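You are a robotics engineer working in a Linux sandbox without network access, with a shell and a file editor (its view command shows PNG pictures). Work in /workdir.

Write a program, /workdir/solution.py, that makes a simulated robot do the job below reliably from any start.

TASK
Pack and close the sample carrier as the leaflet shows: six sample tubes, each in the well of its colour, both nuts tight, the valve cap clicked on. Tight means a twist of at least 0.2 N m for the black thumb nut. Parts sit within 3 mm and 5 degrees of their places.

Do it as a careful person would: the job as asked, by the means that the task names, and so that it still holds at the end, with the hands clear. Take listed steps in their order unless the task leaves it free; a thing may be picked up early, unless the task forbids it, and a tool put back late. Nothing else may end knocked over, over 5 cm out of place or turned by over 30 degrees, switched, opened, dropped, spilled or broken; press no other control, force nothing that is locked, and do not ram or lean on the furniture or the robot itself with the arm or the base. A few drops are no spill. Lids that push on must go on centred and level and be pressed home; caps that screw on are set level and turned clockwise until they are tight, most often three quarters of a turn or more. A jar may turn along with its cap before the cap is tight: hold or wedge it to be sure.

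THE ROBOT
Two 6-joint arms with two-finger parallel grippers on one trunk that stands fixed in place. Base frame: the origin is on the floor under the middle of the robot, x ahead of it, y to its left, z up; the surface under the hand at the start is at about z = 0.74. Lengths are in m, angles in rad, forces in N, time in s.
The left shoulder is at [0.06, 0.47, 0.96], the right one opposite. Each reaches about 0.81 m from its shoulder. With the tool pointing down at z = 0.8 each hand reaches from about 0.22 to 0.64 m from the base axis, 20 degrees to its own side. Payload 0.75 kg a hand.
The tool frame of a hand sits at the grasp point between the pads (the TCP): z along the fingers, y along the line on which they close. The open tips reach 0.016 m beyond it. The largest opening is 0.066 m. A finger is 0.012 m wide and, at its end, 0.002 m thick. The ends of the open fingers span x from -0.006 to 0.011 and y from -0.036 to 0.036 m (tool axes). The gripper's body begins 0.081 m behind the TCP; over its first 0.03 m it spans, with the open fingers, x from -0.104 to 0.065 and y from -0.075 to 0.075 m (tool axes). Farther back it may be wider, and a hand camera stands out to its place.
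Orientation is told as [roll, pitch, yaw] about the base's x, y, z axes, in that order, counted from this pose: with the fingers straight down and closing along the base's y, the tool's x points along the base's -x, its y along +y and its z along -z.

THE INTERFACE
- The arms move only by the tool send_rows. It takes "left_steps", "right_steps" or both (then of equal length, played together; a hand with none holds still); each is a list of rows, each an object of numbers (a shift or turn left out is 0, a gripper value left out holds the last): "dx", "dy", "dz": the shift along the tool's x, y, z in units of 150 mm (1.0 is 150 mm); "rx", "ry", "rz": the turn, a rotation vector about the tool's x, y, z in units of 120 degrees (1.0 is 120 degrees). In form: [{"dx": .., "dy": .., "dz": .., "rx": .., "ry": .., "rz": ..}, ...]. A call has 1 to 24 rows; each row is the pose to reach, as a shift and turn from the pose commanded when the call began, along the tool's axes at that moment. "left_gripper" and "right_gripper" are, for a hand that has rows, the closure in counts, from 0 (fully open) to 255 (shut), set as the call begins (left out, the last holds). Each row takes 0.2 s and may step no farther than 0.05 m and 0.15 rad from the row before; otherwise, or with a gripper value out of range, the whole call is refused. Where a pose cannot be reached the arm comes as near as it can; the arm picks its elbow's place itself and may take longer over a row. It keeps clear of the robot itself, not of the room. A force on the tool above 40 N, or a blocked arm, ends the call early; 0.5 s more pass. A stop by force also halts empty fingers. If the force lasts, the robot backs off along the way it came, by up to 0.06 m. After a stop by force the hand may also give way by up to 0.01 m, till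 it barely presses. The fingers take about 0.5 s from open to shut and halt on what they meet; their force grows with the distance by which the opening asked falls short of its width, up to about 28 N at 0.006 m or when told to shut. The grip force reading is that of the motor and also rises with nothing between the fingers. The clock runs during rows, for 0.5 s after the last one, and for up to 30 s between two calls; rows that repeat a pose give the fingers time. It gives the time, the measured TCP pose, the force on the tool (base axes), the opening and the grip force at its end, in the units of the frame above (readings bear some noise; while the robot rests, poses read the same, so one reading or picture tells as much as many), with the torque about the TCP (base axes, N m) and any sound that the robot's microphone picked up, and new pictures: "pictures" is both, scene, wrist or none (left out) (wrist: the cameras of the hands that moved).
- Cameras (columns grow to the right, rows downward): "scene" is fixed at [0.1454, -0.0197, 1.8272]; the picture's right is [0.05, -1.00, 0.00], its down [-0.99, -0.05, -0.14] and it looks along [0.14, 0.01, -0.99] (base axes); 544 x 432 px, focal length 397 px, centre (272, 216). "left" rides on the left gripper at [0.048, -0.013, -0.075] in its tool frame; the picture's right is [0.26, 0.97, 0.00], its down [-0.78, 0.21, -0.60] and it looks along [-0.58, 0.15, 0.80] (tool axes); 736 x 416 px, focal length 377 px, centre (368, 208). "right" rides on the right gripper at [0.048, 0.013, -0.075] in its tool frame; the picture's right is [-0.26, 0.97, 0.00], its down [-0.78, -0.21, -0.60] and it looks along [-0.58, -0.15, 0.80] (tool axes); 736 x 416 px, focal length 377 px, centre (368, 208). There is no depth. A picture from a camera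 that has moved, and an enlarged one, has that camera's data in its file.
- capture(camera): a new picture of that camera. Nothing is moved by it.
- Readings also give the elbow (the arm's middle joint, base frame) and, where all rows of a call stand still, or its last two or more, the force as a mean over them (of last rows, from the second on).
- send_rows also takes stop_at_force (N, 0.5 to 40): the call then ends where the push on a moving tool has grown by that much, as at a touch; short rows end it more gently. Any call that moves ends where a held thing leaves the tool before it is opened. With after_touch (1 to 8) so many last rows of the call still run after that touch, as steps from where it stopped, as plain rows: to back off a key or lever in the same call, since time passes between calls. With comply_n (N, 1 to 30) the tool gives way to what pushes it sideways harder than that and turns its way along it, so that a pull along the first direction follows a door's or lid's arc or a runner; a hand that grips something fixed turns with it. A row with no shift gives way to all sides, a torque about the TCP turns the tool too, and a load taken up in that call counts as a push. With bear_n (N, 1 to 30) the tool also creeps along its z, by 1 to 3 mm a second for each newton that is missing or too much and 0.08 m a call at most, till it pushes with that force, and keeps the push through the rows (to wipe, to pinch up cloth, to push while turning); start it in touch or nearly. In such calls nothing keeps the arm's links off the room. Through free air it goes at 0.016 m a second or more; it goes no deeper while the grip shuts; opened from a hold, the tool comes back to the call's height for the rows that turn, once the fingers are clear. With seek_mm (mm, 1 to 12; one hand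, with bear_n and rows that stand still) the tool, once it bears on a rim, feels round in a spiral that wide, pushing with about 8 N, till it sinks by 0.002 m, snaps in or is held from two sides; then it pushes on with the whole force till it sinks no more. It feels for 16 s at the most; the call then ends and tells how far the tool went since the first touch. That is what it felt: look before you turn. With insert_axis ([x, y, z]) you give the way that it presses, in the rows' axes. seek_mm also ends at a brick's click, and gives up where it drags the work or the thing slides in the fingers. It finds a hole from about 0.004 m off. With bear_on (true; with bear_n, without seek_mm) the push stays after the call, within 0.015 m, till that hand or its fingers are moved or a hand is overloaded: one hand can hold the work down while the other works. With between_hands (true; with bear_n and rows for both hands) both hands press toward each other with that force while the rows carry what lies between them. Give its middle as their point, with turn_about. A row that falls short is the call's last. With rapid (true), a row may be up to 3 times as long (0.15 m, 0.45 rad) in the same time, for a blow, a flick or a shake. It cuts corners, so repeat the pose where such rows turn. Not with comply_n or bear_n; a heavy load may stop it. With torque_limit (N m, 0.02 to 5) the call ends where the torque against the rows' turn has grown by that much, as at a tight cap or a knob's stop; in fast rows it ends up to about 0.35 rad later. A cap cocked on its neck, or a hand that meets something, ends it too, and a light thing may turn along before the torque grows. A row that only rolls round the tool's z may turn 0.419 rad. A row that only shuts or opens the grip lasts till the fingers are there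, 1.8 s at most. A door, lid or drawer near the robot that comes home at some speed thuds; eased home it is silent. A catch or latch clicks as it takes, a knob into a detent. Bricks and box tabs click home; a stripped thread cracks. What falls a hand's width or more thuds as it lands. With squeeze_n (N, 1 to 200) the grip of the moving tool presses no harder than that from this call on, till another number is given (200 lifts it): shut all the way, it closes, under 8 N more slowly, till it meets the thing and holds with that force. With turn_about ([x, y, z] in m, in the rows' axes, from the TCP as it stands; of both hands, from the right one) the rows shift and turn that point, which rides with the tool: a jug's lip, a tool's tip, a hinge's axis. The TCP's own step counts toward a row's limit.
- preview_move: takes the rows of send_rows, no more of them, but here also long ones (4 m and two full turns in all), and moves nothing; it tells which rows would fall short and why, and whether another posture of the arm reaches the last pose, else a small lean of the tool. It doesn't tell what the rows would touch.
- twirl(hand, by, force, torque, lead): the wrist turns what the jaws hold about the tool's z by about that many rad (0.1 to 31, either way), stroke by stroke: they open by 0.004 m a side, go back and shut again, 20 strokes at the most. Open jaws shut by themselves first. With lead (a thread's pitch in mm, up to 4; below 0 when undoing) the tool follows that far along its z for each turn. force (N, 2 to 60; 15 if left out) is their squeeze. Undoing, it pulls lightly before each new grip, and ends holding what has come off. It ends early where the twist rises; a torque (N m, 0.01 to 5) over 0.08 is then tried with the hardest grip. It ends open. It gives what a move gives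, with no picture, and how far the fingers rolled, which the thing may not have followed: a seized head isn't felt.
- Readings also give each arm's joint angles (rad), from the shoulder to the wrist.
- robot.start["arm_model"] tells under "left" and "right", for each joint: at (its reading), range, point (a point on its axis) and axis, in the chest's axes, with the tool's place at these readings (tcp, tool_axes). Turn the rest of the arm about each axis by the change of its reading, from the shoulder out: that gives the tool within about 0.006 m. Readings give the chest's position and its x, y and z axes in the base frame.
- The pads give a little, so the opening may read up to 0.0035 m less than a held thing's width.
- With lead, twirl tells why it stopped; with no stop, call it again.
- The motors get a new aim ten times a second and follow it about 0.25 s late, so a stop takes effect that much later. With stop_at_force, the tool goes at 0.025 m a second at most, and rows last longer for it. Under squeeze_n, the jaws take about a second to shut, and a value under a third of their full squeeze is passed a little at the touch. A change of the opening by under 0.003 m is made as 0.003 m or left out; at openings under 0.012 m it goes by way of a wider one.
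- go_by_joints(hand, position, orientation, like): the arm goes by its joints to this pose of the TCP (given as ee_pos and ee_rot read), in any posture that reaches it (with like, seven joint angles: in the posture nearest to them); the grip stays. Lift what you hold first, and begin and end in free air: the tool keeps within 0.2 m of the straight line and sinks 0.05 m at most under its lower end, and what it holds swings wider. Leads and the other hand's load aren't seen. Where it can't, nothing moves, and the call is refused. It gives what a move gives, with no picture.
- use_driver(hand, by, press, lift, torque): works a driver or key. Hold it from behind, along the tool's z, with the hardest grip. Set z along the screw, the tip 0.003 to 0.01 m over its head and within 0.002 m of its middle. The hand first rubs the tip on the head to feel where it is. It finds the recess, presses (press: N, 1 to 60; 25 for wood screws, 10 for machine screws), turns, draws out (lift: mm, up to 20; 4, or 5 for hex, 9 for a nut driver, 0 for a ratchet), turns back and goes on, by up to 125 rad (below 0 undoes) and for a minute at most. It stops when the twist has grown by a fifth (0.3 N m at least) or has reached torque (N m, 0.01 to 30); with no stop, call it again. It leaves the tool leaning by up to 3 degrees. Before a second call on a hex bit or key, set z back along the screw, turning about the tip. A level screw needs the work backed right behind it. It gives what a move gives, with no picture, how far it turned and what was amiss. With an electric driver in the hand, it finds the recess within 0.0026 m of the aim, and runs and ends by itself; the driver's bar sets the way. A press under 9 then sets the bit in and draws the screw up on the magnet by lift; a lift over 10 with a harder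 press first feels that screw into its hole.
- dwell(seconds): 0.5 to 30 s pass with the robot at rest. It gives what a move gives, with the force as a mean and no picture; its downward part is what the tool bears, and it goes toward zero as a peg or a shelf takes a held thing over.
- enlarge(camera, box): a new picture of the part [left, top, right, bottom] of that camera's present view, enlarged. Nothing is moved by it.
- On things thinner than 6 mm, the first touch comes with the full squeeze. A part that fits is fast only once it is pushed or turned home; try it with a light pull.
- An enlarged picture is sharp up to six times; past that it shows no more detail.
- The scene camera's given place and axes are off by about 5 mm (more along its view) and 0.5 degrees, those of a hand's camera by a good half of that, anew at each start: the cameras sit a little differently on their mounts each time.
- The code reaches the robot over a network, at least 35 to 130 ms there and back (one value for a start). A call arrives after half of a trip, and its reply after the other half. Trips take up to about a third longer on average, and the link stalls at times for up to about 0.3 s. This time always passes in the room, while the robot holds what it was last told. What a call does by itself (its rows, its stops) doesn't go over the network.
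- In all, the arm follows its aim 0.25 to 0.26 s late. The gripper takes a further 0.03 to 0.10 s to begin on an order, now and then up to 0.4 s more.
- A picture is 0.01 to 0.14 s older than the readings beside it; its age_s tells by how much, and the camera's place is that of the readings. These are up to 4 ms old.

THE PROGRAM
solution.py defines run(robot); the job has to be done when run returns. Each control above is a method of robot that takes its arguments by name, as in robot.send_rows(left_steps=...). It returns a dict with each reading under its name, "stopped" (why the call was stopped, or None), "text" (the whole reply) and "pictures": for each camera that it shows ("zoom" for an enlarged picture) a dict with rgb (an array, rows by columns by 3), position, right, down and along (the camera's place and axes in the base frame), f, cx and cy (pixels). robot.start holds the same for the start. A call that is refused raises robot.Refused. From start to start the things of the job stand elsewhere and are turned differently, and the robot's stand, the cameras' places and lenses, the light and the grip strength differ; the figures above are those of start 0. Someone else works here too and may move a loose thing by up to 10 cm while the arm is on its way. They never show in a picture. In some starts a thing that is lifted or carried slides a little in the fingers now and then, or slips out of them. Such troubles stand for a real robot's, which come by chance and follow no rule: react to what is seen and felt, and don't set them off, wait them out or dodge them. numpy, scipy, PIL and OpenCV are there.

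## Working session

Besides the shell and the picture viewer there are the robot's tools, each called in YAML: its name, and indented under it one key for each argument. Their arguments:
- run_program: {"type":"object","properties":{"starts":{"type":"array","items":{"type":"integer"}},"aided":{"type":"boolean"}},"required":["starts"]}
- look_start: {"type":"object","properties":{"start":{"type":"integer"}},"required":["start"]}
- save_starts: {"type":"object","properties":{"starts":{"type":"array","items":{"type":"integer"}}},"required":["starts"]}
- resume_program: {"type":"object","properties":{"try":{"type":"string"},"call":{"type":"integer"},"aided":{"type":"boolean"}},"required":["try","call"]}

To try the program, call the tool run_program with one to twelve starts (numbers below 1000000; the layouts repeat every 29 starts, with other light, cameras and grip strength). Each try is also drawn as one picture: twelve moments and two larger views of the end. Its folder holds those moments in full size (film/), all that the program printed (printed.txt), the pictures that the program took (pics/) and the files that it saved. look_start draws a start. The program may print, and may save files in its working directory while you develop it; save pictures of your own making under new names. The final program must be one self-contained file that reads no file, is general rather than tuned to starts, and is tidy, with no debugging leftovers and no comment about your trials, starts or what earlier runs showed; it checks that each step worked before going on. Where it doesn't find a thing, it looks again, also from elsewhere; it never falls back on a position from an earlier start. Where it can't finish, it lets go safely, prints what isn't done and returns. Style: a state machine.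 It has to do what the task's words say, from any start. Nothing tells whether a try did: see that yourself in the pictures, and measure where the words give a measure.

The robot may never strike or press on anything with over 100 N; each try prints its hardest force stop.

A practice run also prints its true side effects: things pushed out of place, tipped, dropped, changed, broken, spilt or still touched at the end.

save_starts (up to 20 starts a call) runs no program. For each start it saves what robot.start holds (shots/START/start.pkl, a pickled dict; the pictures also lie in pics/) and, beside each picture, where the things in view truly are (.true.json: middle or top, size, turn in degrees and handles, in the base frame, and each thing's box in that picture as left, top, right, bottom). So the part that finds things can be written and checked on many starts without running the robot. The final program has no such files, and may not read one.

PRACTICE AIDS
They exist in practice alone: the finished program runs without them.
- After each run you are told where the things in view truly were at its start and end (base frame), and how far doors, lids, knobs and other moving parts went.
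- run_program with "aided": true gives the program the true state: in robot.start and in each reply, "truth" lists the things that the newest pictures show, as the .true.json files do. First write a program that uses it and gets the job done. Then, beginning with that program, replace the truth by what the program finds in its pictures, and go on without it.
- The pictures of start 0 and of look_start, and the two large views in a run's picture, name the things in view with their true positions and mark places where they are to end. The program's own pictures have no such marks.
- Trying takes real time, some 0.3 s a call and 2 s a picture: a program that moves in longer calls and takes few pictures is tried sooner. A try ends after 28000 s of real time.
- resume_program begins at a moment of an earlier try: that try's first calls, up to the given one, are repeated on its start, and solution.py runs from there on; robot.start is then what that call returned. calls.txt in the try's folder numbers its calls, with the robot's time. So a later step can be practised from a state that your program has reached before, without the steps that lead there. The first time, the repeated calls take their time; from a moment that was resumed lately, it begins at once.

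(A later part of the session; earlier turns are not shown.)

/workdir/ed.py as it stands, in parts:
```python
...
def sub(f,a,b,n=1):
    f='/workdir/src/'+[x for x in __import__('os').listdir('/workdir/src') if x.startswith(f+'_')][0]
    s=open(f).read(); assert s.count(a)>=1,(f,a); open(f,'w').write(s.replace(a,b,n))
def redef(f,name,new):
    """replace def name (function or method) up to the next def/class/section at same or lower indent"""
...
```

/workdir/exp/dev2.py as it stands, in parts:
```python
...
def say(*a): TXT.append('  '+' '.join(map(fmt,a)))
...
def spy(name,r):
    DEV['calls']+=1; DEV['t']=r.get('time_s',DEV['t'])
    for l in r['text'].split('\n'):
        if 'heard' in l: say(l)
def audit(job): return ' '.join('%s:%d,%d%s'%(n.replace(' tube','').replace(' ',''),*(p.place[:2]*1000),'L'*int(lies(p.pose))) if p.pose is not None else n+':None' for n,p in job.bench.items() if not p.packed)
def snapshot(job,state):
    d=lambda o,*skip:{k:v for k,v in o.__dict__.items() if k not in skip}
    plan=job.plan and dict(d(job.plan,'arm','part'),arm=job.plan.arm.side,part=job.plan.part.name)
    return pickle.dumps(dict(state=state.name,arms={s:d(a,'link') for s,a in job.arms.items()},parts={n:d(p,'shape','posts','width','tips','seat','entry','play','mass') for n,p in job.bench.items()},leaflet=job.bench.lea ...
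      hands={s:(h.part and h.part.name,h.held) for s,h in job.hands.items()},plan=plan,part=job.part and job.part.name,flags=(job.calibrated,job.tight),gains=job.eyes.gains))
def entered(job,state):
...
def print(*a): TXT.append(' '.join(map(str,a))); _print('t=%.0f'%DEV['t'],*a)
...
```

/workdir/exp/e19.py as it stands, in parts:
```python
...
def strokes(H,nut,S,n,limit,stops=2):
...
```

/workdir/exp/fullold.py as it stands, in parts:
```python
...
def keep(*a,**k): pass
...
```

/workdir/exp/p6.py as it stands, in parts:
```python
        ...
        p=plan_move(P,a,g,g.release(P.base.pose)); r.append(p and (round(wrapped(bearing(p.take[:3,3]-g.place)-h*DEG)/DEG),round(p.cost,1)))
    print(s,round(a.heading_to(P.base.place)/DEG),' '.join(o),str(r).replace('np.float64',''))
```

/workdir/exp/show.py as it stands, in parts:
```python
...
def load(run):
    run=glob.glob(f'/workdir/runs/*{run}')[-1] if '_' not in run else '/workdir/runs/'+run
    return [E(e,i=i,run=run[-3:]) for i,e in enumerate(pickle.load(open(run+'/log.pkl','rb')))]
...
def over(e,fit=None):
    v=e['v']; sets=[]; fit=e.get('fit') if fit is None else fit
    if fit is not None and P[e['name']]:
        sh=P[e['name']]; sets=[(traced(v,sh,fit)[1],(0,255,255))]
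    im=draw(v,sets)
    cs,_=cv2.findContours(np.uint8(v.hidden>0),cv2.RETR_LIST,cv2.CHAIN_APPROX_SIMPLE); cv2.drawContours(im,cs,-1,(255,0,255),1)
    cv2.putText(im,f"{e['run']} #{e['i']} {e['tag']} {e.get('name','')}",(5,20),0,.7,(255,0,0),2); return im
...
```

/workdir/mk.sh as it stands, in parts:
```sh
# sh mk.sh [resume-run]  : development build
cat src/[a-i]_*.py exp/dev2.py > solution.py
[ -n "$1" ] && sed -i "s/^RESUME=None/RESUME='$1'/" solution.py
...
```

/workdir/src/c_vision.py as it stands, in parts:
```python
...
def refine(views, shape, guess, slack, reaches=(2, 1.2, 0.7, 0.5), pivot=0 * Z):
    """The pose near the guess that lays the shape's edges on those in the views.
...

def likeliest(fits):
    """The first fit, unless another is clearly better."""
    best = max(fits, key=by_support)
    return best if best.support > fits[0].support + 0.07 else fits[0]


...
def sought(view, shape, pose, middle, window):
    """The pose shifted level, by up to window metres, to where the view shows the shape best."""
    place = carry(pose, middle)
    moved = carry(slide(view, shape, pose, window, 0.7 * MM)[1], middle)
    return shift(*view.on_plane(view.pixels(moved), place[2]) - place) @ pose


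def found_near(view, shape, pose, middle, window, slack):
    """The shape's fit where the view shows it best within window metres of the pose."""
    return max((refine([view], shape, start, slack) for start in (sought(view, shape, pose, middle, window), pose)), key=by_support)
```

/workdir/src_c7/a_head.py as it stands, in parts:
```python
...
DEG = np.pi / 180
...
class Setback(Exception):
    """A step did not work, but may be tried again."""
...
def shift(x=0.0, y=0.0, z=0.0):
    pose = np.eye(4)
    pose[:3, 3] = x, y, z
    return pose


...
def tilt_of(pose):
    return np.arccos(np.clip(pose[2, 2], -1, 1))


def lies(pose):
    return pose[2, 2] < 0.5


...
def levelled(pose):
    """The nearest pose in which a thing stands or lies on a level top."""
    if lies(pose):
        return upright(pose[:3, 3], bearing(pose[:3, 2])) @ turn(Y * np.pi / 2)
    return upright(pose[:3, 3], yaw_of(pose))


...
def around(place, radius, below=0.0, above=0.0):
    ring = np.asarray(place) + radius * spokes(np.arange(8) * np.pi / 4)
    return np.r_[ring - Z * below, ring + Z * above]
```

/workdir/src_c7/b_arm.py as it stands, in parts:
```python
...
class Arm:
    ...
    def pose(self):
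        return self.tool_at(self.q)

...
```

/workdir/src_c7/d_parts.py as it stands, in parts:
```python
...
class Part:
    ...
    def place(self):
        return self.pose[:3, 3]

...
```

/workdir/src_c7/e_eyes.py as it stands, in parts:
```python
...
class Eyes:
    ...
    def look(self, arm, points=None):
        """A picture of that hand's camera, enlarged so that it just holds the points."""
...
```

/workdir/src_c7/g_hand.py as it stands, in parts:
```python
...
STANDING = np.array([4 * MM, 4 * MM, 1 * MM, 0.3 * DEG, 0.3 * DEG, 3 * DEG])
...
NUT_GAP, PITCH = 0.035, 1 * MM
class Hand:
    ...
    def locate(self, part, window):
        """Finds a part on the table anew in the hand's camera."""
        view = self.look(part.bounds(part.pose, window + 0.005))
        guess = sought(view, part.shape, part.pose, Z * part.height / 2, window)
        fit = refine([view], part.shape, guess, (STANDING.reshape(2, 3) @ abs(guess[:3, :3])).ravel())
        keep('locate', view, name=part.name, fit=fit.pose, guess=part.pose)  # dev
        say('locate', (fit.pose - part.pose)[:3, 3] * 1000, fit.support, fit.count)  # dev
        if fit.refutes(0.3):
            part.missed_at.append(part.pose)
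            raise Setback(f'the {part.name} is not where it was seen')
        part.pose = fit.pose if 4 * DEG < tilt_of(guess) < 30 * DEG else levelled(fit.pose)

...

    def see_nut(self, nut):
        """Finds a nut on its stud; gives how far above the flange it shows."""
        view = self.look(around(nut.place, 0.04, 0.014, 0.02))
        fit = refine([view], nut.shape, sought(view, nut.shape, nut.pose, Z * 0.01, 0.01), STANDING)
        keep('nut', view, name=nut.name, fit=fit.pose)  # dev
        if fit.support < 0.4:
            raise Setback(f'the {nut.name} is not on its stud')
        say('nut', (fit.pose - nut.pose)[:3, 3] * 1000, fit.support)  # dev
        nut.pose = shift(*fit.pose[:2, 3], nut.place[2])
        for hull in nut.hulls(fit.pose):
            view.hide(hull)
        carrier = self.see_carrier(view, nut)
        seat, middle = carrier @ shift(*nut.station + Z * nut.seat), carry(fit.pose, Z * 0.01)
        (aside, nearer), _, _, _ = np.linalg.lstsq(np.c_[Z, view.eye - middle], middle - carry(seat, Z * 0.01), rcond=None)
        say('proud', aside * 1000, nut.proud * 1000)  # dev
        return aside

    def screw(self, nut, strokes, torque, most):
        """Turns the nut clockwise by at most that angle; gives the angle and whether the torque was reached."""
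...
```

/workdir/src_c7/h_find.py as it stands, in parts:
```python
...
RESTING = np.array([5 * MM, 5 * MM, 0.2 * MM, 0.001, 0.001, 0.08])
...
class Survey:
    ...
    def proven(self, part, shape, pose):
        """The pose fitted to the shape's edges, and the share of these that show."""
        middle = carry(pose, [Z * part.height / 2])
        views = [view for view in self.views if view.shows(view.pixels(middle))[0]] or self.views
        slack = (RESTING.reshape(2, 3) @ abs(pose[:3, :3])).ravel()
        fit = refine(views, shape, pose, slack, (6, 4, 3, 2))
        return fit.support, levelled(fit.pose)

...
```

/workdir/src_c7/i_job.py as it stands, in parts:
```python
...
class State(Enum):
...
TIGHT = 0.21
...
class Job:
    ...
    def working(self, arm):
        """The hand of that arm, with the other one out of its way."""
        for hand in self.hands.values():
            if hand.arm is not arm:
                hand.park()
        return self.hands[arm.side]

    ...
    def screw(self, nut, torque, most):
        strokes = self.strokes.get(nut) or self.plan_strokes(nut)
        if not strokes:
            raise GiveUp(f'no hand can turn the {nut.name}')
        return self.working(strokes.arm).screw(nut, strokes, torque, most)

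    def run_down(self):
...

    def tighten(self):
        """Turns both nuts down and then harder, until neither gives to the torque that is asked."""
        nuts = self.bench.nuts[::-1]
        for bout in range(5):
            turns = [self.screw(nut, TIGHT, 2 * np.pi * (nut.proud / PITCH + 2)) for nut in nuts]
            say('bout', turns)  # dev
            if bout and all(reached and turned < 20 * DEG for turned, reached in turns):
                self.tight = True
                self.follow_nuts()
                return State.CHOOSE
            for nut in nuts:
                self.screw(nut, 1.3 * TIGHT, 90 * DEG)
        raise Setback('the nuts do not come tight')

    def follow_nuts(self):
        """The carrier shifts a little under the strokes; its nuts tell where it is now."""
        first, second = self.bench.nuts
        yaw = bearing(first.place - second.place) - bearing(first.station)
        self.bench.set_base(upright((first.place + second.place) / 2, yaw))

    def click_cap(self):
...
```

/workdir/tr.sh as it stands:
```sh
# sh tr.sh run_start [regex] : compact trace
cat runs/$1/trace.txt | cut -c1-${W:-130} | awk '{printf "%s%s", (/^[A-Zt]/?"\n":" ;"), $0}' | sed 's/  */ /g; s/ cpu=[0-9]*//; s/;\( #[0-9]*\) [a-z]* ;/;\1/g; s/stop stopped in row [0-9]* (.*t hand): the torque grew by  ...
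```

```bash
cd /workdir; cat > /tmp/e2.py <<'E'
import sys; sys.path.insert(0,'/workdir')
from ed import *
sub('g',"""        guess = sought(view, part.shape, part.pose, Z * part.height / 2, window)
        fit = refine([view], part.shape, guess, (STANDING.reshape(2, 3) @ abs(guess[:3, :3])).ravel())
""","""        fit = found_near(view, part.shape, part.pose, Z * part.height / 2, window, slack_as_posed(STANDING, part.pose))
""")
sub('g',"part.pose = fit.pose if 4 * DEG < tilt_of(guess) < 30 * DEG else levelled(fit.pose)","part.pose = fit.pose if 4 * DEG < tilt_of(part.pose) < 30 * DEG else levelled(fit.pose)")
sub('h',"""        slack = (RESTING.reshape(2, 3) @ abs(pose[:3, :3])).ravel()
        fit = refine(views, shape, pose, slack, (6, 4, 3, 2))
""","""        fit = refine(views, shape, pose, slack_as_posed(RESTING, pose), (6, 4, 3, 2))
""")
sub('c',"""def likeliest(fits):""",'''def slack_as_posed(slack, pose):
    """A slack along and about the room's axes, told in the axes of a thing that stands or lies."""
    return (slack.reshape(2, 3) @ abs(pose[:3, :3])).ravel()


def likeliest(fits):''')
redef('g','see_nut','''    def see_nut(self, nut):
        """Finds a nut on its stud anew."""
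        view = self.look(around(nut.place, 0.04, 0.014, 0.02))
        fit = found_near(view, nut.shape, nut.pose, Z * 0.01, 0.012, STANDING)
        keep('nut', view, name=nut.name, fit=fit.pose)  # dev
        if fit.support < 0.4:
            raise Setback(f'the {nut.name} is not on its stud')
        say('nut', nut.name, (fit.pose - nut.pose)[:3, 3] * 1000, fit.support)  # dev
        nut.pose = shift(*fit.pose[:2, 3], nut.place[2])
''')
E
python3 /tmp/e2.py; cat ed.py; f=$(ls shots/*/pics/*left*.true.json shots/*/*.true.json 2>/dev/null | head -1); python3 -c "
import json,glob
for f in sorted(glob.glob('/workdir/shots/*/pics/*scene*.true.json'))[:1]:
    d=json.load(open(f)); print(type(d)); 
    for t in (d if isinstance(d,list) else d.get('things',d)):
        if 'nut' in json.dumps(t) or 'base' in json.dumps(t): print(t)
"
```

```text
import re
def sub(f,a,b,n=1):
    f='/workdir/src/'+[x for x in __import__('os').listdir('/workdir/src') if x.startswith(f+'_')][0]
    s=open(f).read(); assert s.count(a)>=1,(f,a); open(f,'w').write(s.replace(a,b,n))
def redef(f,name,new):
    """replace def name (function or method) up to the next def/class/section at same or lower indent"""
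    f='/workdir/src/'+[x for x in __import__('os').listdir('/workdir/src') if x.startswith(f+'_')][0]
    L=open(f).read().split('\n'); i=[k for k,l in enumerate(L) if re.match(r'\s*def '+name+r'\(',l)]; assert len(i)==1,(name,i); i=i[0]
    ind=len(L[i])-len(L[i].lstrip()); j=i+1
    while j<len(L) and (not L[j].strip() or len(L[j])-len(L[j].lstrip())>ind): j+=1
    while not L[j-1].strip(): j-=1
    if not new:
        while j<len(L) and not L[j].strip(): j+=1
    L[i:j]=new.strip('\n').split('\n') if new else []; open(f,'w').write('\n'.join(L))
<class 'dict'>
{'name': 'carrier base', 'centre': [0.45, 0.095, 0.759], 'size': [0.228, 0.136, 0.038], 'yaw': -89.0, 'tilt': 0, 'foot_top_z': [0.74, 0.778], 'box': [200, 132, 280, 183]}
{'name': 'black thumb nut', 'centre': [0.268, 0.039, 0.747], 'size': [0.026, 0.025, 0.014], 'yaw': 22.0, 'tilt': 0, 'foot_top_z': [0.74, 0.754], 'box': [250, 219, 260, 228]}
{'name': 'black thumb nut', 'centre': [0.569, 0.103, 0.747], 'size': [0.026, 0.025, 0.014], 'yaw': 38.0, 'tilt': 0, 'foot_top_z': [0.74, 0.754], 'box': [234, 111, 244, 121]}
```

```bash
cd /workdir; python3 - <<'E'
s=open('exp/dev2.py').read()
s=s.replace("""    for l in r['text'].split('\\n'):
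        if 'heard' in l: say(l)
""","""    for l in r['text'].split('\\n'):
        if 'heard' in l: say(l)
    if r.get('truth') and DEV['job'] and DEV['job'].bench.nuts[0].packed:
        tr=r['truth']; tr=tr.get('things',tr) if isinstance(tr,dict) else tr
        if name=='enlarge': say('TRUE',[(t['name'][-4:],t['centre'],t.get('yaw')) for t in tr if 'nut' in t['name'] or 'base' in t['name']])
    if r.get('stopped'): say('FT',*[np.array(r[s+k])*m for s in('left','right') for k,m in(('_wrist_force',1),('_ft_torque',100))],r['left_gripper_force'],r['right_gripper_force'])
""")
open('exp/dev2.py','w').write(s)
E
cat mk.sh; sh mk.sh 032_start218; python3 exp/lint.py solution.py | head -5
```

```text
# sh mk.sh [resume-run]  : development build
cat src/[a-i]_*.py exp/dev2.py > solution.py
[ -n "$1" ] && sed -i "s/^RESUME=None/RESUME='$1'/" solution.py
python3 -m py_compile solution.py
unused local ball in link_blocks
unused local step in back_off
unused local unspun in swing
unused local name in genexpr
unused local reach in refine
```

resume_program:
  try: "032_start218"
  call: 569
  aided: true

```text
start 218: the program ran to its end; ended at 2699 s after 705 calls; force stops 0; side effects: none; picture: runs/033_start218/film.png
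truly, at the start (base frame, m): carrier base middle [0.55, 0.14, 0.759], turned -90.0 degrees; gasket ring middle [0.411, 0.419, 0.753], turned -101.0 degrees; desiccant cartridge middle [0.684, 0.063, 0.782], turned -16.0 degrees; keeper disc middle [0.389, -0.209, 0.75], turned -155.0 degrees; carrier bell middle [0.589, 0.453, 0.801], turned -88.0 degrees; red sample tube middle [0.489, -0.068, 0.771], turned -168.0 degrees; yellow sample tube middle [0.365, 0.161, 0.771], turned -126.0 degrees; green sample tube middle [0.677, 0.141, 0.771], turned 17.0 degrees; blue sample tube middle [0.42, -0.047, 0.771], turned -3.0 degrees; white sample tube middle [0.494, -0.128, 0.771], turned 44.0 degrees; orange sample tube middle [0.558, -0.254, 0.771], turned 33.0 degrees; black thumb nut middle [0.436, 0.076, 0.747], turned -100.0 degrees; black thumb nut middle [0.389, 0.222, 0.747], turned 18.0 degrees; valve cap middle [0.334, -0.089, 0.748], turned -158.0 degrees; gasket rest middle [0.411, 0.419, 0.745], turned -101.0 degrees; purple sample tube middle [0.559, -0.181, 0.775], turned -61.0 degrees
truly, at the end (base frame, m): carrier base middle [0.525, 0.328, 0.759], turned -80.0 degrees; gasket ring middle [0.525, 0.328, 0.758], turned -146.0 degrees; desiccant cartridge middle [0.525, 0.328, 0.799], turned 53.0 degrees; keeper disc middle [0.525, 0.328, 0.829], turned -115.0 degrees; carrier bell middle [0.526, 0.328, 0.821], turned -80.0 degrees; red sample tube middle [0.547, 0.301, 0.788], turned -118.0 degrees; yellow sample tube middle [0.56, 0.334, 0.788], turned -162.0 degrees; green sample tube middle [0.537, 0.361, 0.788], turned 57.0 degrees; blue sample tube middle [0.503, 0.355, 0.788], turned 28.0 degrees; white sample tube middle [0.491, 0.322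, 0.788], turned 157.0 degrees; orange sample tube middle [0.513, 0.296, 0.788], turned 98.0 degrees; black thumb nut middle [0.542, 0.234, 0.776], turned -105.0 degrees; black thumb nut middle [0.509, 0.421, 0.776], turned 30.0 degrees; valve cap middle [0.526, 0.328, 0.879], turned -138.0 degrees; gasket rest middle [0.394, 0.418, 0.745], turned -103.0 degrees
t=1910 Setback in TIGHTEN: the nuts do not come tight
t=2460 Setback in TIGHTEN: the nuts do not come tight
t=2698 The carrier is packed and closed.
```

```bash
cd /workdir; grep -vE '#[0-9]+ ' runs/033_start218/trace.txt | sed 's/np.float64//g; s/stop stopped in row/row/; s/(left hand): the torque grew by the amount/TQ/' | cut -c1-170 | head -130
```

```text
CHOOSE second nut t=1058 call=569 cpu=1
TIGHTEN second nut t=1058 call=569 cpu=1
  strokes ('left', array([ 5., 60.]))
  TRUE [('base', [0.573, 0.335, 0.759], -100.0), (' nut', [0.557, 0.241, 0.782], 3.0), (' nut', [0.589, 0.428, 0.777], 129.0)]
  nut second nut [-0.1  0.2  0. ] 0.93
  FT [-2.8  1.7 -0.5] [  1.   0. -24.] [-0.5  0.5 -0.5] [-2.  2.  0.] 23.20 0.10
  row 14 TQ 2314.07 25.20
  strokes ('left', array([ 5., 60.]))
  TRUE [('base', [0.573, 0.335, 0.759], -99.0), (' nut', [0.557, 0.241, 0.776], -125.0), (' nut', [0.588, 0.428, 0.777], 130.0)]
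  nut first nut [-0.4 -0.3  0.3] 0.90
  FT [ 2.4 -0.1  1.8] [  5.   4. -16.] [-0.1 -0.1  0.6] [ 2. -1.  3.] 23.30 0.00
  row 12 TQ 357.83 24.10
  bout [((40.38821296044738), True), ((6.245320829704023), True)]
  TRUE [('base', [0.572, 0.335, 0.759], -99.0), (' nut', [0.557, 0.241, 0.776], -124.0), (' nut', [0.587, 0.429, 0.776], 162.0)]
  nut second nut [-0.4  0.6 -0.4] 0.77
  FT [-1.5  1.  -0.8] [  4.  -9. -16.] [ 0.3 -0.3  0.4] [ 0.  1. -2.] 23.00 0.20
  row 10 TQ 23.12 24.10
  TRUE [('base', [0.572, 0.335, 0.759], -99.0), (' nut', [0.556, 0.241, 0.776], -124.0), (' nut', [0.587, 0.429, 0.776], 164.0)]
  nut first nut [-0.6 -0.4  0.3] 0.85
  slipped 60.00
  TRUE [('base', [0.571, 0.335, 0.759], -99.0), (' nut', [0.556, 0.241, 0.776], -123.0), (' nut', [0.585, 0.429, 0.776], 154.0)]
  nut second nut [-1.1  0.1 -0.2] 0.79
  FT [-3.2  1.7 -3.2] [  1. -11. -22.] [ 0.3 -0.8  0.7] [-3.  0. -1.] 23.10 0.00
  row 10 TQ 21.16 24.10
  TRUE [('base', [0.57, 0.335, 0.759], -99.0), (' nut', [0.555, 0.241, 0.776], -124.0), (' nut', [0.585, 0.429, 0.776], 155.0)]
  nut first nut [-1.8 -0.   0.3] 0.85
  FT [-2.2  1.7  1.6] [  7. -20. -18.] [ 0.3 -0.1 -0.5] [-2. -1. -1.] 23.10 0.20
  row 12 TQ 88.45 24.10
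  bout [((0.36932718280205323), True), ((1.5437899756383273), True)]
  TRUE [('base', [0.569, 0.335, 0.759], -98.0), (' nut', [0.555, 0.241, 0.776], -123.0), (' nut', [0.583, 0.429, 0.776], 118.0)]
  nut second nut [-1.2  0.2 -0.4] 0.80
  FT [-0.4  0.9  3.5] [  1.   1. -22.] [-0.4  0.3 -0.9] [ 0.  0. -1.] 22.50 0.10
  row 9 TQ  19.23 24.10
  TRUE [('base', [0.568, 0.335, 0.759], -99.0), (' nut', [0.554, 0.241, 0.776], -123.0), (' nut', [0.583, 0.429, 0.776], 119.0)]
  nut first nut [-1.3 -0.2  0.9] 0.81
  slipped 60.00
  TRUE [('base', [0.567, 0.335, 0.759], -98.0), (' nut', [0.554, 0.241, 0.776], -122.0), (' nut', [0.58, 0.429, 0.776], 99.0)]
  nut second nut [-0.5 -0.3 -0.5] 0.79
  FT [-1.   1.9 -0.3] [ -5.  -9. -21.] [-0.1 -0.3 -0.7] [-3.  0. -1.] 22.40 0.10
  row 9 TQ  19.76 24.10
  TRUE [('base', [0.567, 0.335, 0.759], -98.0), (' nut', [0.554, 0.241, 0.776], -122.0), (' nut', [0.58, 0.429, 0.776], 101.0)]
  nut first nut [-2.9  0.3  0.3] 0.85
  FT [-0.4  0.3  0. ] [6. 3. 3.] [ 1.   0.7 -0.3] [-1. -3. -1.] 17.80 0.00
  row 20 (left hand): the held thing left the tool; 58.78 0.00
  bout [((0.34483454304066186), True), ((1.0259442826068286), False)]
  TRUE [('base', [0.564, 0.335, 0.759], -97.0), (' nut', [0.554, 0.241, 0.776], -121.0), (' nut', [0.575, 0.429, 0.776], 90.0)]
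  nut second nut [-0.8 -0.6 -0.3] 0.80
  FT [-4.9  3.6 -3.7] [  1.  -5. -19.] [-0.7 -1.   0.1] [ 2. -2.  2.] 22.70 0.10
  row 9 TQ  19.21 24.10
  TRUE [('base', [0.564, 0.335, 0.759], -97.0), (' nut', [0.553, 0.241, 0.776], -121.0), (' nut', [0.575, 0.429, 0.776], 91.0)]
  nut first nut [-5.1 -0.3  0.3] 0.84
  FT [4.4 0.  2.7] [  0.  10. -21.] [ 0.  -0.4 -0.2] [ 2. -1.  1.] 22.90 0.10
  row 11 TQ 84.99 24.10
  TRUE [('base', [0.564, 0.335, 0.759], -97.0), (' nut', [0.553, 0.241, 0.776], -121.0), (' nut', [0.575, 0.429, 0.776], 54.0)]
  nut second nut [-0.1  0.   0.4] 0.79
  FT [-3.9  2.2  2.4] [  3.   5. -14.] [-1.1 -0.1 -0.8] [ 2.  0. -2.] 22.70 0.10
  row 9 TQ  20.33 24.10
  TRUE [('base', [0.564, 0.335, 0.759], -97.0), (' nut', [0.552, 0.241, 0.776], -121.0), (' nut', [0.575, 0.429, 0.776], 55.0)]
  nut first nut [0.  0.  0.1] 0.82
  slipped 60.00
  bout [((0.3548838022554217), True), ((1.0471975511965974), False)]
  TRUE [('base', [0.562, 0.335, 0.759], -96.0), (' nut', [0.552, 0.241, 0.776], -120.0), (' nut', [0.573, 0.43, 0.776], 54.0)]
  nut second nut [-1.2  0.  -0.4] 0.79
  FT [-3.   1.4 -0.9] [  0.   5. -12.] [-0.4  0.2  1. ] [ 1. -4.  4.] 23.20 0.10
  row 9 TQ  20.37 24.10
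  TRUE [('base', [0.562, 0.335, 0.759], -97.0), (' nut', [0.551, 0.241, 0.776], -121.0), (' nut', [0.573, 0.429, 0.776], 55.0)]
  nut first nut [-2.5  0.1  0.3] 0.81
  FT [ 4.3 -0.1  2.3] [ -6.  18. -12.] [-0.1  0.4  1.1] [ 0.  1. -1.] 23.10 0.00
  row 6 TQ  63.43 24.40
  TRUE [('base', [0.562, 0.335, 0.759], -96.0), (' nut', [0.551, 0.241, 0.776], -121.0), (' nut', [0.572, 0.429, 0.776], 42.0)]
  nut second nut [-1.2  0.1 -0.3] 0.81
  FT [-1.9  2.1 -2.6] [  3.   2. -17.] [0.4 0.6 0.6] [-3. -3.  1.] 23.10 0.10
  row 9 TQ  17.68 24.10
  TRUE [('base', [0.561, 0.335, 0.759], -97.0), (' nut', [0.55, 0.241, 0.776], -121.0), (' nut', [0.572, 0.429, 0.776], 42.0)]
  nut first nut [-0.1 -0.   0.2] 0.84
  FT [ 0.  -0.2  0. ] [3. 5. 5.] [ 0.4  0.3 -0.4] [1. 0. 0.] 18.30 0.00
  row 20 (left hand): the held thing left the tool; 58.74 0.00
  bout [((0.30854476811653697), True), ((1.025287317166753), False)]
  TRUE [('base', [0.559, 0.334, 0.759], -95.0), (' nut', [0.55, 0.24, 0.776], -119.0), (' nut', [0.567, 0.429, 0.776], 42.0)]
  nut second nut [-0.6 -0.9 -0.2] 0.78
  FT [-1.7  0.4 -0.8] [ -2.  -5. -21.] [-0.5 -0.3  0.2] [-1. -1.  0.] 22.60 0.10
  row 8 TQ  16.50 24.10
  TRUE [('base', [0.558, 0.334, 0.759], -95.0), (' nut', [0.55, 0.24, 0.776], -119.0), (' nut', [0.567, 0.429, 0.776], 41.0)]
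  nut first nut [-5.7 -0.2  0.3] 0.85
  FT [ 0.5 -0.4  0.9] [8. 4. 1.] [-0.3 -0.1  0.5] [-3. -1. -1.] 17.80 0.00
  row 20 (left hand): the held thing left the tool; 58.82 0.00
Setback in TIGHTEN: the nuts do not come tight
RECOVER second nut t=1910 call=877 cpu=6
SURVEY second nut t=1922 call=883 cpu=6
  TRUE [('base', [0.555, 0.334, 0.759], -93.0), (' nut', [0.55, 0.239, 0.776], -117.0), (' nut', [0.561, 0.429, 0.776], 43.0)]
  TRUE [('base', [0.555, 0.334, 0.759], -93.0), (' nut', [0.55, 0.239, 0.776], -117.0), (' nut', [0.561, 0.429, 0.776], 43.0)]
  TRUE [('base', [0.555, 0.334, 0.759], -93.0), (' nut', [0.55, 0.239, 0.776], -117.0), (' nut', [0.561, 0.429, 0.776], 43.0)]
  TRUE [('base', [0.555, 0.334, 0.759], -93.0), (' nut', [0.55, 0.239, 0.776], -117.0), (' nut', [0.561, 0.429, 0.776], 43.0)]
  TRUE [('base', [0.555, 0.334, 0.759], -93.0), (' nut', [0.55, 0.239, 0.776], -117.0), (' nut', [0.561, 0.429, 0.776], 43.0)]
  TRUE [('base', [0.555, 0.334, 0.759], -93.0), (' nut', [0.55, 0.239, 0.776], -117.0), (' nut', [0.561, 0.429, 0.776], 43.0)]
  TRUE [('base', [0.555, 0.334, 0.759], -93.0), (' nut', [0.55, 0.239, 0.776], -117.0), (' nut', [0.561, 0.429, 0.776], 43.0)]
  TRUE [('base', [0.555, 0.334, 0.759], -93.0), (' nut', [0.55, 0.239, 0.776], -117.0), (' nut', [0.561, 0.429, 0.776], 43.0)]
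  TRUE [('base', [0.555, 0.334, 0.759], -93.0), (' nut', [0.55, 0.239, 0.776], -117.0), (' nut', [0.561, 0.429, 0.776], 43.0)]
  TRUE [('base', [0.555, 0.334, 0.759], -93.0), (' nut', [0.55, 0.239, 0.776], -117.0), (' nut', [0.561, 0.429, 0.776], 43.0)]
  TRUE [('base', [0.555, 0.334, 0.759], -93.0), (' nut', [0.55, 0.239, 0.776], -117.0), (' nut', [0.561, 0.429, 0.776], 43.0)]
  TRUE [('base', [0.555, 0.334, 0.759], -93.0), (' nut', [0.55, 0.239, 0.776], -117.0), (' nut', [0.561, 0.429, 0.776], 43.0)]
  TRUE [('base', [0.555, 0.334, 0.759], -93.0), (' nut', [0.55, 0.239, 0.776], -117.0), (' nut', [0.561, 0.429, 0.776], 43.0)]
  TRUE [('base', [0.555, 0.334, 0.759], -93.0), (' nut', [0.55, 0.239, 0.776], -117.0), (' nut', [0.561, 0.429, 0.776], 43.0)]
  TRUE [('base', [0.555, 0.334, 0.759], -93.0), (' nut', [0.55, 0.239, 0.776], -117.0), (' nut', [0.561, 0.429, 0.776], 43.0)]
  TRUE [('base', [0.555, 0.334, 0.759], -93.0), (' nut', [0.55, 0.239, 0.776], -117.0), (' nut', [0.561, 0.429, 0.776], 43.0)]
  survey {'base': 0.72} valvecap:337,-83 base:555,340 holder:588,-108 purple:570,-175 gasketrest:409,423
CHOOSE second nut t=1961 call=919 cpu=9
TIGHTEN second nut t=1961 call=919 cpu=9
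  TRUE [('base', [0.555, 0.334, 0.759], -93.0), (' nut', [0.55, 0.239, 0.776], -117.0), (' nut', [0.561, 0.429, 0.776], 43.0)]
  nut second nut [ 0.3 -0.1 -0.3] 0.79
  FT [-1.   1.6  2.1] [  2.  -1. -20.] [0.1 0.6 0.3] [-3.  0. -3.] 22.60 0.20
  row 8 TQ  14.92 24.10
  TRUE [('base', [0.555, 0.334, 0.759], -94.0), (' nut', [0.549, 0.239, 0.776], -118.0), (' nut', [0.561, 0.429, 0.776], 42.0)]
  nut first nut [-0.8 -0.4  0.2] 0.83
  FT [-0.5  0.5  0.9] [4. 7. 1.] [ 0.3  0.4 -0.5] [-5. -2. -6.] 18.50 0.00
  row 18 (left hand): the held thing left the tool; 55.09 0.00
  bout [((0.26048544578824906), True), ((0.9614642949356025), False)]
  TRUE [('base', [0.553, 0.333, 0.759], -92.0), (' nut', [0.549, 0.238, 0.776], -116.0), (' nut', [0.556, 0.428, 0.776], 43.0)]
  nut second nut [-1.  -1.  -0.3] 0.81
  FT [-2.8  2.1 -0.2] [ -2.  -2. -11.] [ 0.6  0.2 -0.4] [ 0. -1.  2.] 23.30 0.10
  row 8 TQ  15.52 24.10
  TRUE [('base', [0.552, 0.333, 0.759], -93.0), (' nut', [0.548, 0.238, 0.776], -117.0), (' nut', [0.556, 0.428, 0.776], 43.0)]
  nut first nut [-4.3 -0.5  0.1] 0.84
  FT [ 0.1 -0.7 -0.4] [5. 4. 7.] [ 0.4 -0.5 -0.6] [ 1.  0. -1.] 17.80 0.00
  row 20 (left hand): the held thing left the tool; 58.99 0.00
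  TRUE [('base', [0.55, 0.333, 0.759], -91.0), (' nut', [0.548, 0.238, 0.776], -115.0), (' nut', [0.552, 0.428, 0.776], 44.0)]
  nut second nut [-0.7 -0.5 -0.3] 0.83
  FT [-5.3  2.8 -2.7] [ -7. -13. -18.] [ 0.2  0.  -0.1] [ 1. -4. -1.] 23.40 0.10
  row 8 TQ  13.17 24.10
  TRUE [('base', [0.55, 0.333, 0.759], -91.0), (' nut', [0.548, 0.238, 0.776], -115.0), (' nut', [0.552, 0.428, 0.776], 44.0)]
```

```bash
cd /workdir; cat > /tmp/e3.py <<'E'
import sys; sys.path.insert(0,'/workdir')
from ed import *
redef('i','tighten','''    def tighten(self):
        """Turns both nuts down and then harder by turns, until neither gives to the torque that is asked.

        Weak fingers creep round a tight nut, which then has to withstand that torque several times over.
        """
        nuts = self.bench.nuts[::-1]
        for bout in range(5):
            turns = [self.screw(nut, TIGHT, 2 * np.pi * (nut.proud / PITCH + 2)) for nut in nuts]
            say('bout', turns)  # dev
            if bout and all(reached and turned < 20 * DEG for turned, reached in turns):
                break
            for nut in nuts:
                self.screw(nut, 1.3 * TIGHT, 90 * DEG)
        else:
            if min(self.tally[nut, 'withstood'] for nut in nuts) < 3:
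                raise Setback('the nuts do not come tight')
        self.tight = True
        self.follow_nuts()
        return State.CHOOSE
''')
sub('i',"""        return self.working(strokes.arm).screw(nut, strokes, torque, most)
""","""        turned, reached = self.working(strokes.arm).screw(nut, strokes, torque, most)
        self.tally[nut, 'withstood'] += reached
        return turned, reached
""")
E
python3 /tmp/e3.py; grep -H -E 'Setback|Giving' runs/0{2[4-9],3[0-2]}*/printed.txt | sed 's/runs\///; s/\/printed.txt//' | cut -c1-150 | tail -70; sed -n 140,302p src/d_parts.py
```

```text
030_start152:t=1141 Setback in CHOOSE: the gasket was not found
030_start152:t=1258 Setback in CHOOSE: the gasket was not found
030_start152:t=1375 Setback in CHOOSE: the gasket was not found
030_start152:t=1492 Setback in CHOOSE: the gasket was not found
030_start152:t=1612 Setback in CHOOSE: the gasket was not found
030_start152:t=1732 Setback in CHOOSE: the gasket was not found
030_start152:t=1852 Setback in CHOOSE: the gasket was not found
030_start152:t=1973 Setback in CHOOSE: the gasket was not found
030_start152:t=2093 Setback in CHOOSE: the gasket was not found
030_start152:t=2093 Giving up: too many setbacks
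031_start179:t=313 Setback in PICK: the yellow tube is not where it was seen
031_start179:t=486 Setback in PICK: the green tube is not where it was seen
031_start179:t=686 Setback in PICK: the blue tube is not where it was seen
031_start179:t=858 Setback in PICK: the red tube is not where it was seen
031_start179:t=997 Setback in CHECK: the red tube is not at its place
031_start179:t=1135 Setback in CHECK: the red tube is not at its place
031_start179:t=1271 Setback in CHECK: the yellow tube is not at its place
031_start179:t=1405 Setback in CHECK: the yellow tube is not at its place
031_start179:t=1538 Setback in CHECK: the green tube is not at its place
031_start179:t=1674 Setback in CHECK: the green tube is not at its place
031_start179:t=1809 Setback in CHECK: the blue tube is not at its place
031_start179:t=1943 Setback in CHECK: the blue tube is not at its place
031_start179:t=2069 Setback in CHOOSE: the red tube was not found
031_start179:t=2193 Setback in CHOOSE: the red tube was not found
031_start179:t=2317 Setback in CHOOSE: the red tube was not found
031_start179:t=2441 Setback in CHOOSE: the red tube was not found
031_start179:t=2441 Giving up: too many setbacks
031_start180:t=348 Setback in SHIFT: the red tube is not where it was seen
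031_start180:t=399 Setback in SHIFT: the red tube is not where it was seen
031_start180:t=558 Setback in SHIFT: the red tube is not where it was seen
031_start180:t=687 Setback in SHIFT: the red tube is not where it was seen
031_start180:t=687 Giving up: too many setbacks
031_start183:t=549 Setback in CHECK: the desiccant is not at its place
031_start183:t=686 Setback in CHECK: the desiccant is not at its place
031_start183:t=820 Setback in CHECK: the desiccant is not at its place
031_start183:t=946 Setback in CHOOSE: the desiccant was not found
031_start183:t=1070 Setback in CHOOSE: the desiccant was not found
031_start183:t=1193 Setback in CHOOSE: the desiccant was not found
031_start183:t=1316 Setback in CHOOSE: the desiccant was not found
031_start183:t=1316 Giving up: too many setbacks
031_start186:t=1593 Setback in PICK: the valve cap is not where it was seen
031_start189:t=503 Setback in CHOOSE: no hand can get at the desiccant
031_start189:t=554 Setback in CHOOSE: no hand can get at the desiccant
031_start189:t=596 Setback in CHOOSE: no hand can get at the desiccant
031_start189:t=638 Setback in CHOOSE: no hand can get at the desiccant
031_start189:t=638 Giving up: too many setbacks
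031_start193:t=733 Setback in PICK: stopped in row 5 (left hand): the held thing left the tool; the commanded pose is now the measured one
031_start194:t=367 Setback in PICK: the blue tube is not where it was seen
031_start194:t=548 Setback in PICK: the white tube is not where it was seen
031_start194:t=721 Setback in PICK: the white tube is not where it was seen
031_start194:t=931 Setback in PICK: the yellow tube is not where it was seen
031_start194:t=1097 Setback in PICK: the white tube is not where it was seen
031_start194:t=1262 Setback in CHECK: the yellow tube is not at its place
031_start194:t=1425 Setback in PICK: the white tube is not where it was seen
031_start194:t=1425 Giving up: too many setbacks
031_start200:t=678 Setback in SEAT: the base is not where it was seen
031_start200:t=759 Setback in SEAT: the base is not where it was seen
031_start200:t=838 Setback in SEAT: the base is not where it was seen
031_start200:t=917 Setback in SEAT: the base is not where it was seen
031_start200:t=917 Giving up: too many setbacks
032_start208:t=1077 Setback in TOW: the carrier is not where it was seen
032_start209:t=431 Setback in SHIFT: the red tube is not where it was seen
032_start209:t=578 Setback in SHIFT: the red tube is not where it was seen
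032_start209:t=722 Setback in SHIFT: the red tube is not where it was seen
032_start209:t=722 Giving up: too many setbacks
032_start218:t=1836 Setback in TIGHTEN: the carrier is not where it was seen
032_start218:t=2215 Setback in TIGHTEN: the carrier is not where it was seen
032_start218:t=2542 Setback in TIGHTEN: the carrier is not where it was seen
032_start218:t=2542 Giving up: too many setbacks
032_start229:t=1458 Setback in TIGHTEN: the carrier is not where it was seen

@dataclass(eq=False)
class Part:
    """A thing on the table.

    width: across the place that is gripped; tips: how high on it the fingertips come;
    seat and entry: the height of its foot on the base when it is home, and when it first meets its rim;
    play: how far off its axis may be as it enters; station: its place on the base;
    proud: how far a nut has still to be screwed down; missed_at: where a close look did not show it.
    """
    name: str
    shape: object
    posts: list
    width: float = 0.0
    tips: float = 0.0
    seat: float = 0.0
    entry: float = 0.0
    play: float = 0.6 * MM
    mass: float = 0.02
    pose: np.ndarray = None
    station: np.ndarray = field(default_factory=lambda: np.zeros(3))
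    packed: bool = False
    handled: bool = False
    proud: float = 0.0
    missed_at: list = field(default_factory=list)

    @property
    def height(self):
        return max(high for *_, high in self.posts)

    @property
    def radius(self):
        return max(np.hypot(x, y) + radius for x, y, radius, *_ in self.posts)

    @property
    def is_tube(self):
        return self.name.endswith('tube')

    @property
    def place(self):
        return self.pose[:3, 3]

    @property
    def middle(self):
        return carry(self.pose, Z * self.height / 2)

    def home(self, base):
        return base @ shift(*self.station + Z * (self.seat + self.proud))

    def release(self, base):
        """Where it is let go: the gasket has to fall the last bit, as no finger fits between it and the block."""
        return base @ shift(z=BLOCK_TOP) if self.name == 'gasket' else self.home(base)

    def is_home(self, pose, base):
        if pose is None:
            return False
        miss = carry(pose, Z * self.height / 2) - carry(self.home(base), Z * self.height / 2)
        return flat(miss) < 0.0045 and abs(miss[2]) < 0.0033

    def bounds(self, pose, spare):
        return carry(pose, around(0 * Z, self.radius + spare, spare, self.height + spare))

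    def hulls(self, pose, spare=1.5 * MM):
        """Convex sets of points that together hold the part."""
        return [carry(pose, around([x, y, low], 1.08 * radius + spare, spare, high - low + spare))
                for x, y, radius, low, high in self.posts]

    def posts_at(self, pose):
        if lies(pose):
            axis = carry(pose, np.linspace(0.004, self.height - 0.004, 7)[:, None] * Z)
            return np.array([post(self.radius, TABLE, z + self.radius, (x, y)) for x, y, z in axis])
        posts = np.array(self.posts)
        feet = carry(pose, np.c_[posts[:, :2], posts[:, 3]])
        return np.c_[feet[:, :2], posts[:, 2], feet[:, 2], feet[:, 2] + posts[:, 4] - posts[:, 3]]


def all_parts():
    """The parts of the job in the leaflet's order, then the things that are only in the way."""
    return [Part('gasket', gasket_shape, GASKET_POSTS, 0.007, 0.002, PLATE_TOP, BLOCK_TOP),
            *[Part(f'{colour} tube', tube_shape('any' if colour == 'white' else colour), TUBE_POSTS, 0.023, 0.0495,
                   WELL_FLOOR, BLOCK_TOP, 0.9 * MM) for colour in COLOURS],
            Part('desiccant', desiccant_shape, [post(0.011, 0, 0.084)], 0.022, 0.068, WELL_FLOOR, BLOCK_TOP),
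            Part('keeper', keeper_shape, KEEPER_POSTS, 0.032, 0.006, WELL_FLOOR + 0.062, WELL_FLOOR + 0.084),
            Part('bell', bell_shape, BELL_POSTS, 0.026, 0.090, BELL_SEAT, STUD_TOP, 0.5 * MM, 0.25),
            *[Part(name, nut_shape, [post(0.013, 0, 0.014)], 0.026, 0.005, BELL_SEAT + FLANGE_TOP, STUD_TOP, 0.5 * MM)
              for name in ('first nut', 'second nut')],
            Part('valve cap', cap_shape, [post(0.0085, 0, 0.016)], 0.017, 0.004, BELL_SEAT + 0.111, BELL_SEAT + 0.121),
            Part('base', base_shape, BASE_POSTS + slab(0.232, 0.14, PLATE_TOP, 0.025)),
            Part('holder', holder_shape, slab(0.186, 0.106, 0.018, 0.02)),
            Part('purple tube', tube_shape('any'), TUBE_POSTS),
            Part('gasket rest', None, [post(0.075, 0, 0.01)])]


class Bench(dict):
    """All things by their names; front and leaflet tell how far ahead the table begins and the leaflet stands."""

    def __init__(self):
        super().__init__((part.name, part) for part in all_parts())
        self.base = self['base']
        self.nuts = self['first nut'], self['second nut']
        self.front = self.leaflet = None

    @property
    def packed(self):
        return [part for part in self.values() if part.packed]

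    @property
    def unpacked(self):
        return [part for part in self.values() if part.seat and not part.packed]

    def posts(self, *without):
        return np.concatenate([part.posts_at(part.pose) for part in self.values()
                               if part.pose is not None and part not in without])

    def set_base(self, pose):
        self.base.pose = upright([*pose[:2, 3], TABLE], yaw_of(pose))
        for part in self.packed:
            part.pose = part.home(self.base.pose)

    def shape_among_packed(self, part):
        """The part's shape at its home, less what the block and the other packed parts hide of it."""
        home = part.home(np.eye(4))
        posts = np.concatenate([BASE_POSTS[:1]] + [other.posts_at(other.home(np.eye(4))) for other in self.packed
                                                   if other is not part and other.name not in ('gasket', 'bell')])
        posts = cores(posts - [*home[:2, 3], 0, home[2, 3], home[2, 3]])
        return lambda eye: in_sight(eye, [part.shape(eye)], posts)


# ---------------------------------------------------------------- the robot's own bulk

TIP = 0.016
PLATFORM = np.array([post(50, 0, 0.83, X * (0.176 - 50))])
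PLATFORM_CORNERS = np.array([(x, y, z) for x in (-0.2, 0.178) for y in (-0.6, 0.6) for z in (0.81, 0.83)])


def hand_blocks(gap):
    """Convex blocks in the tool's frame, each as two rectangles (z, x from, x to, y from, y to)."""
    finger = [(TIP, -0.006, 0.007, 0, 0.002), (-0.032, -0.021, 0.021, 0.002, 0.022),
              (-0.05, -0.027, 0.027, 0.003, 0.027), (-0.072, -0.022, 0.022, 0.003, 0.027)]
    blocks = [((-0.071, -0.022, 0.022, -0.078, 0.078), (-0.098, -0.024, 0.033, -0.078, 0.078)),
              ((-0.098, -0.036, 0.026, -0.03, 0.03), (-0.21, -0.04, 0.04, -0.04, 0.04)),
              ((-0.067, 0.04, 0.066, -0.024, 0.024), (-0.092, 0.04, 0.066, -0.024, 0.024)),
              ((-0.093, -0.112, -0.08, -0.025, 0.025), (-0.137, -0.122, -0.036, -0.025, 0.025))]
    for side in (1, -1):
        levels = [(z, x0, x1, side * (gap / 2 + y0), side * (gap / 2 + y1)) for z, x0, x1, y0, y1 in finger]
        blocks += zip(levels, levels[1:])
    return np.array([[[(x, y, z) for x in (x0, x1) for y in (y0, y1)] for z, x0, x1, y0, y1 in block]
                     for block in blocks]).reshape(-1, 8, 3)


def hand_points(gap):
    """Points along the edges of those blocks."""
    pairs = [(i, i | bit) for i in range(8) for bit in (1, 2, 4) if not i & bit]
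    return np.concatenate([np.linspace(block[i], block[j], int(np.linalg.norm(block[i] - block[j]) / 0.012) + 2)
                           for block in hand_blocks(gap) for i, j in pairs])


def clearance(points, posts):
    """The least distance from the points to the posts."""
    aside = np.hypot(points[:, :1] - posts[:, 0], points[:, 1:2] - posts[:, 1]) - posts[:, 2]
    above = points[:, 2:] - posts[:, 4]
    return float(np.where((aside > 0) & (above > 0), np.hypot(aside, above), np.maximum(aside, above)).min())
```

```bash
cd /workdir; sh mk.sh; python3 exp/lint.py solution.py | grep -v 'unused local'
```

```text
unused globals {'run', 'os'}
unused methods set()
unknown attrs {'SPAN', 'values', 'CORNER'}
long lines 14
```

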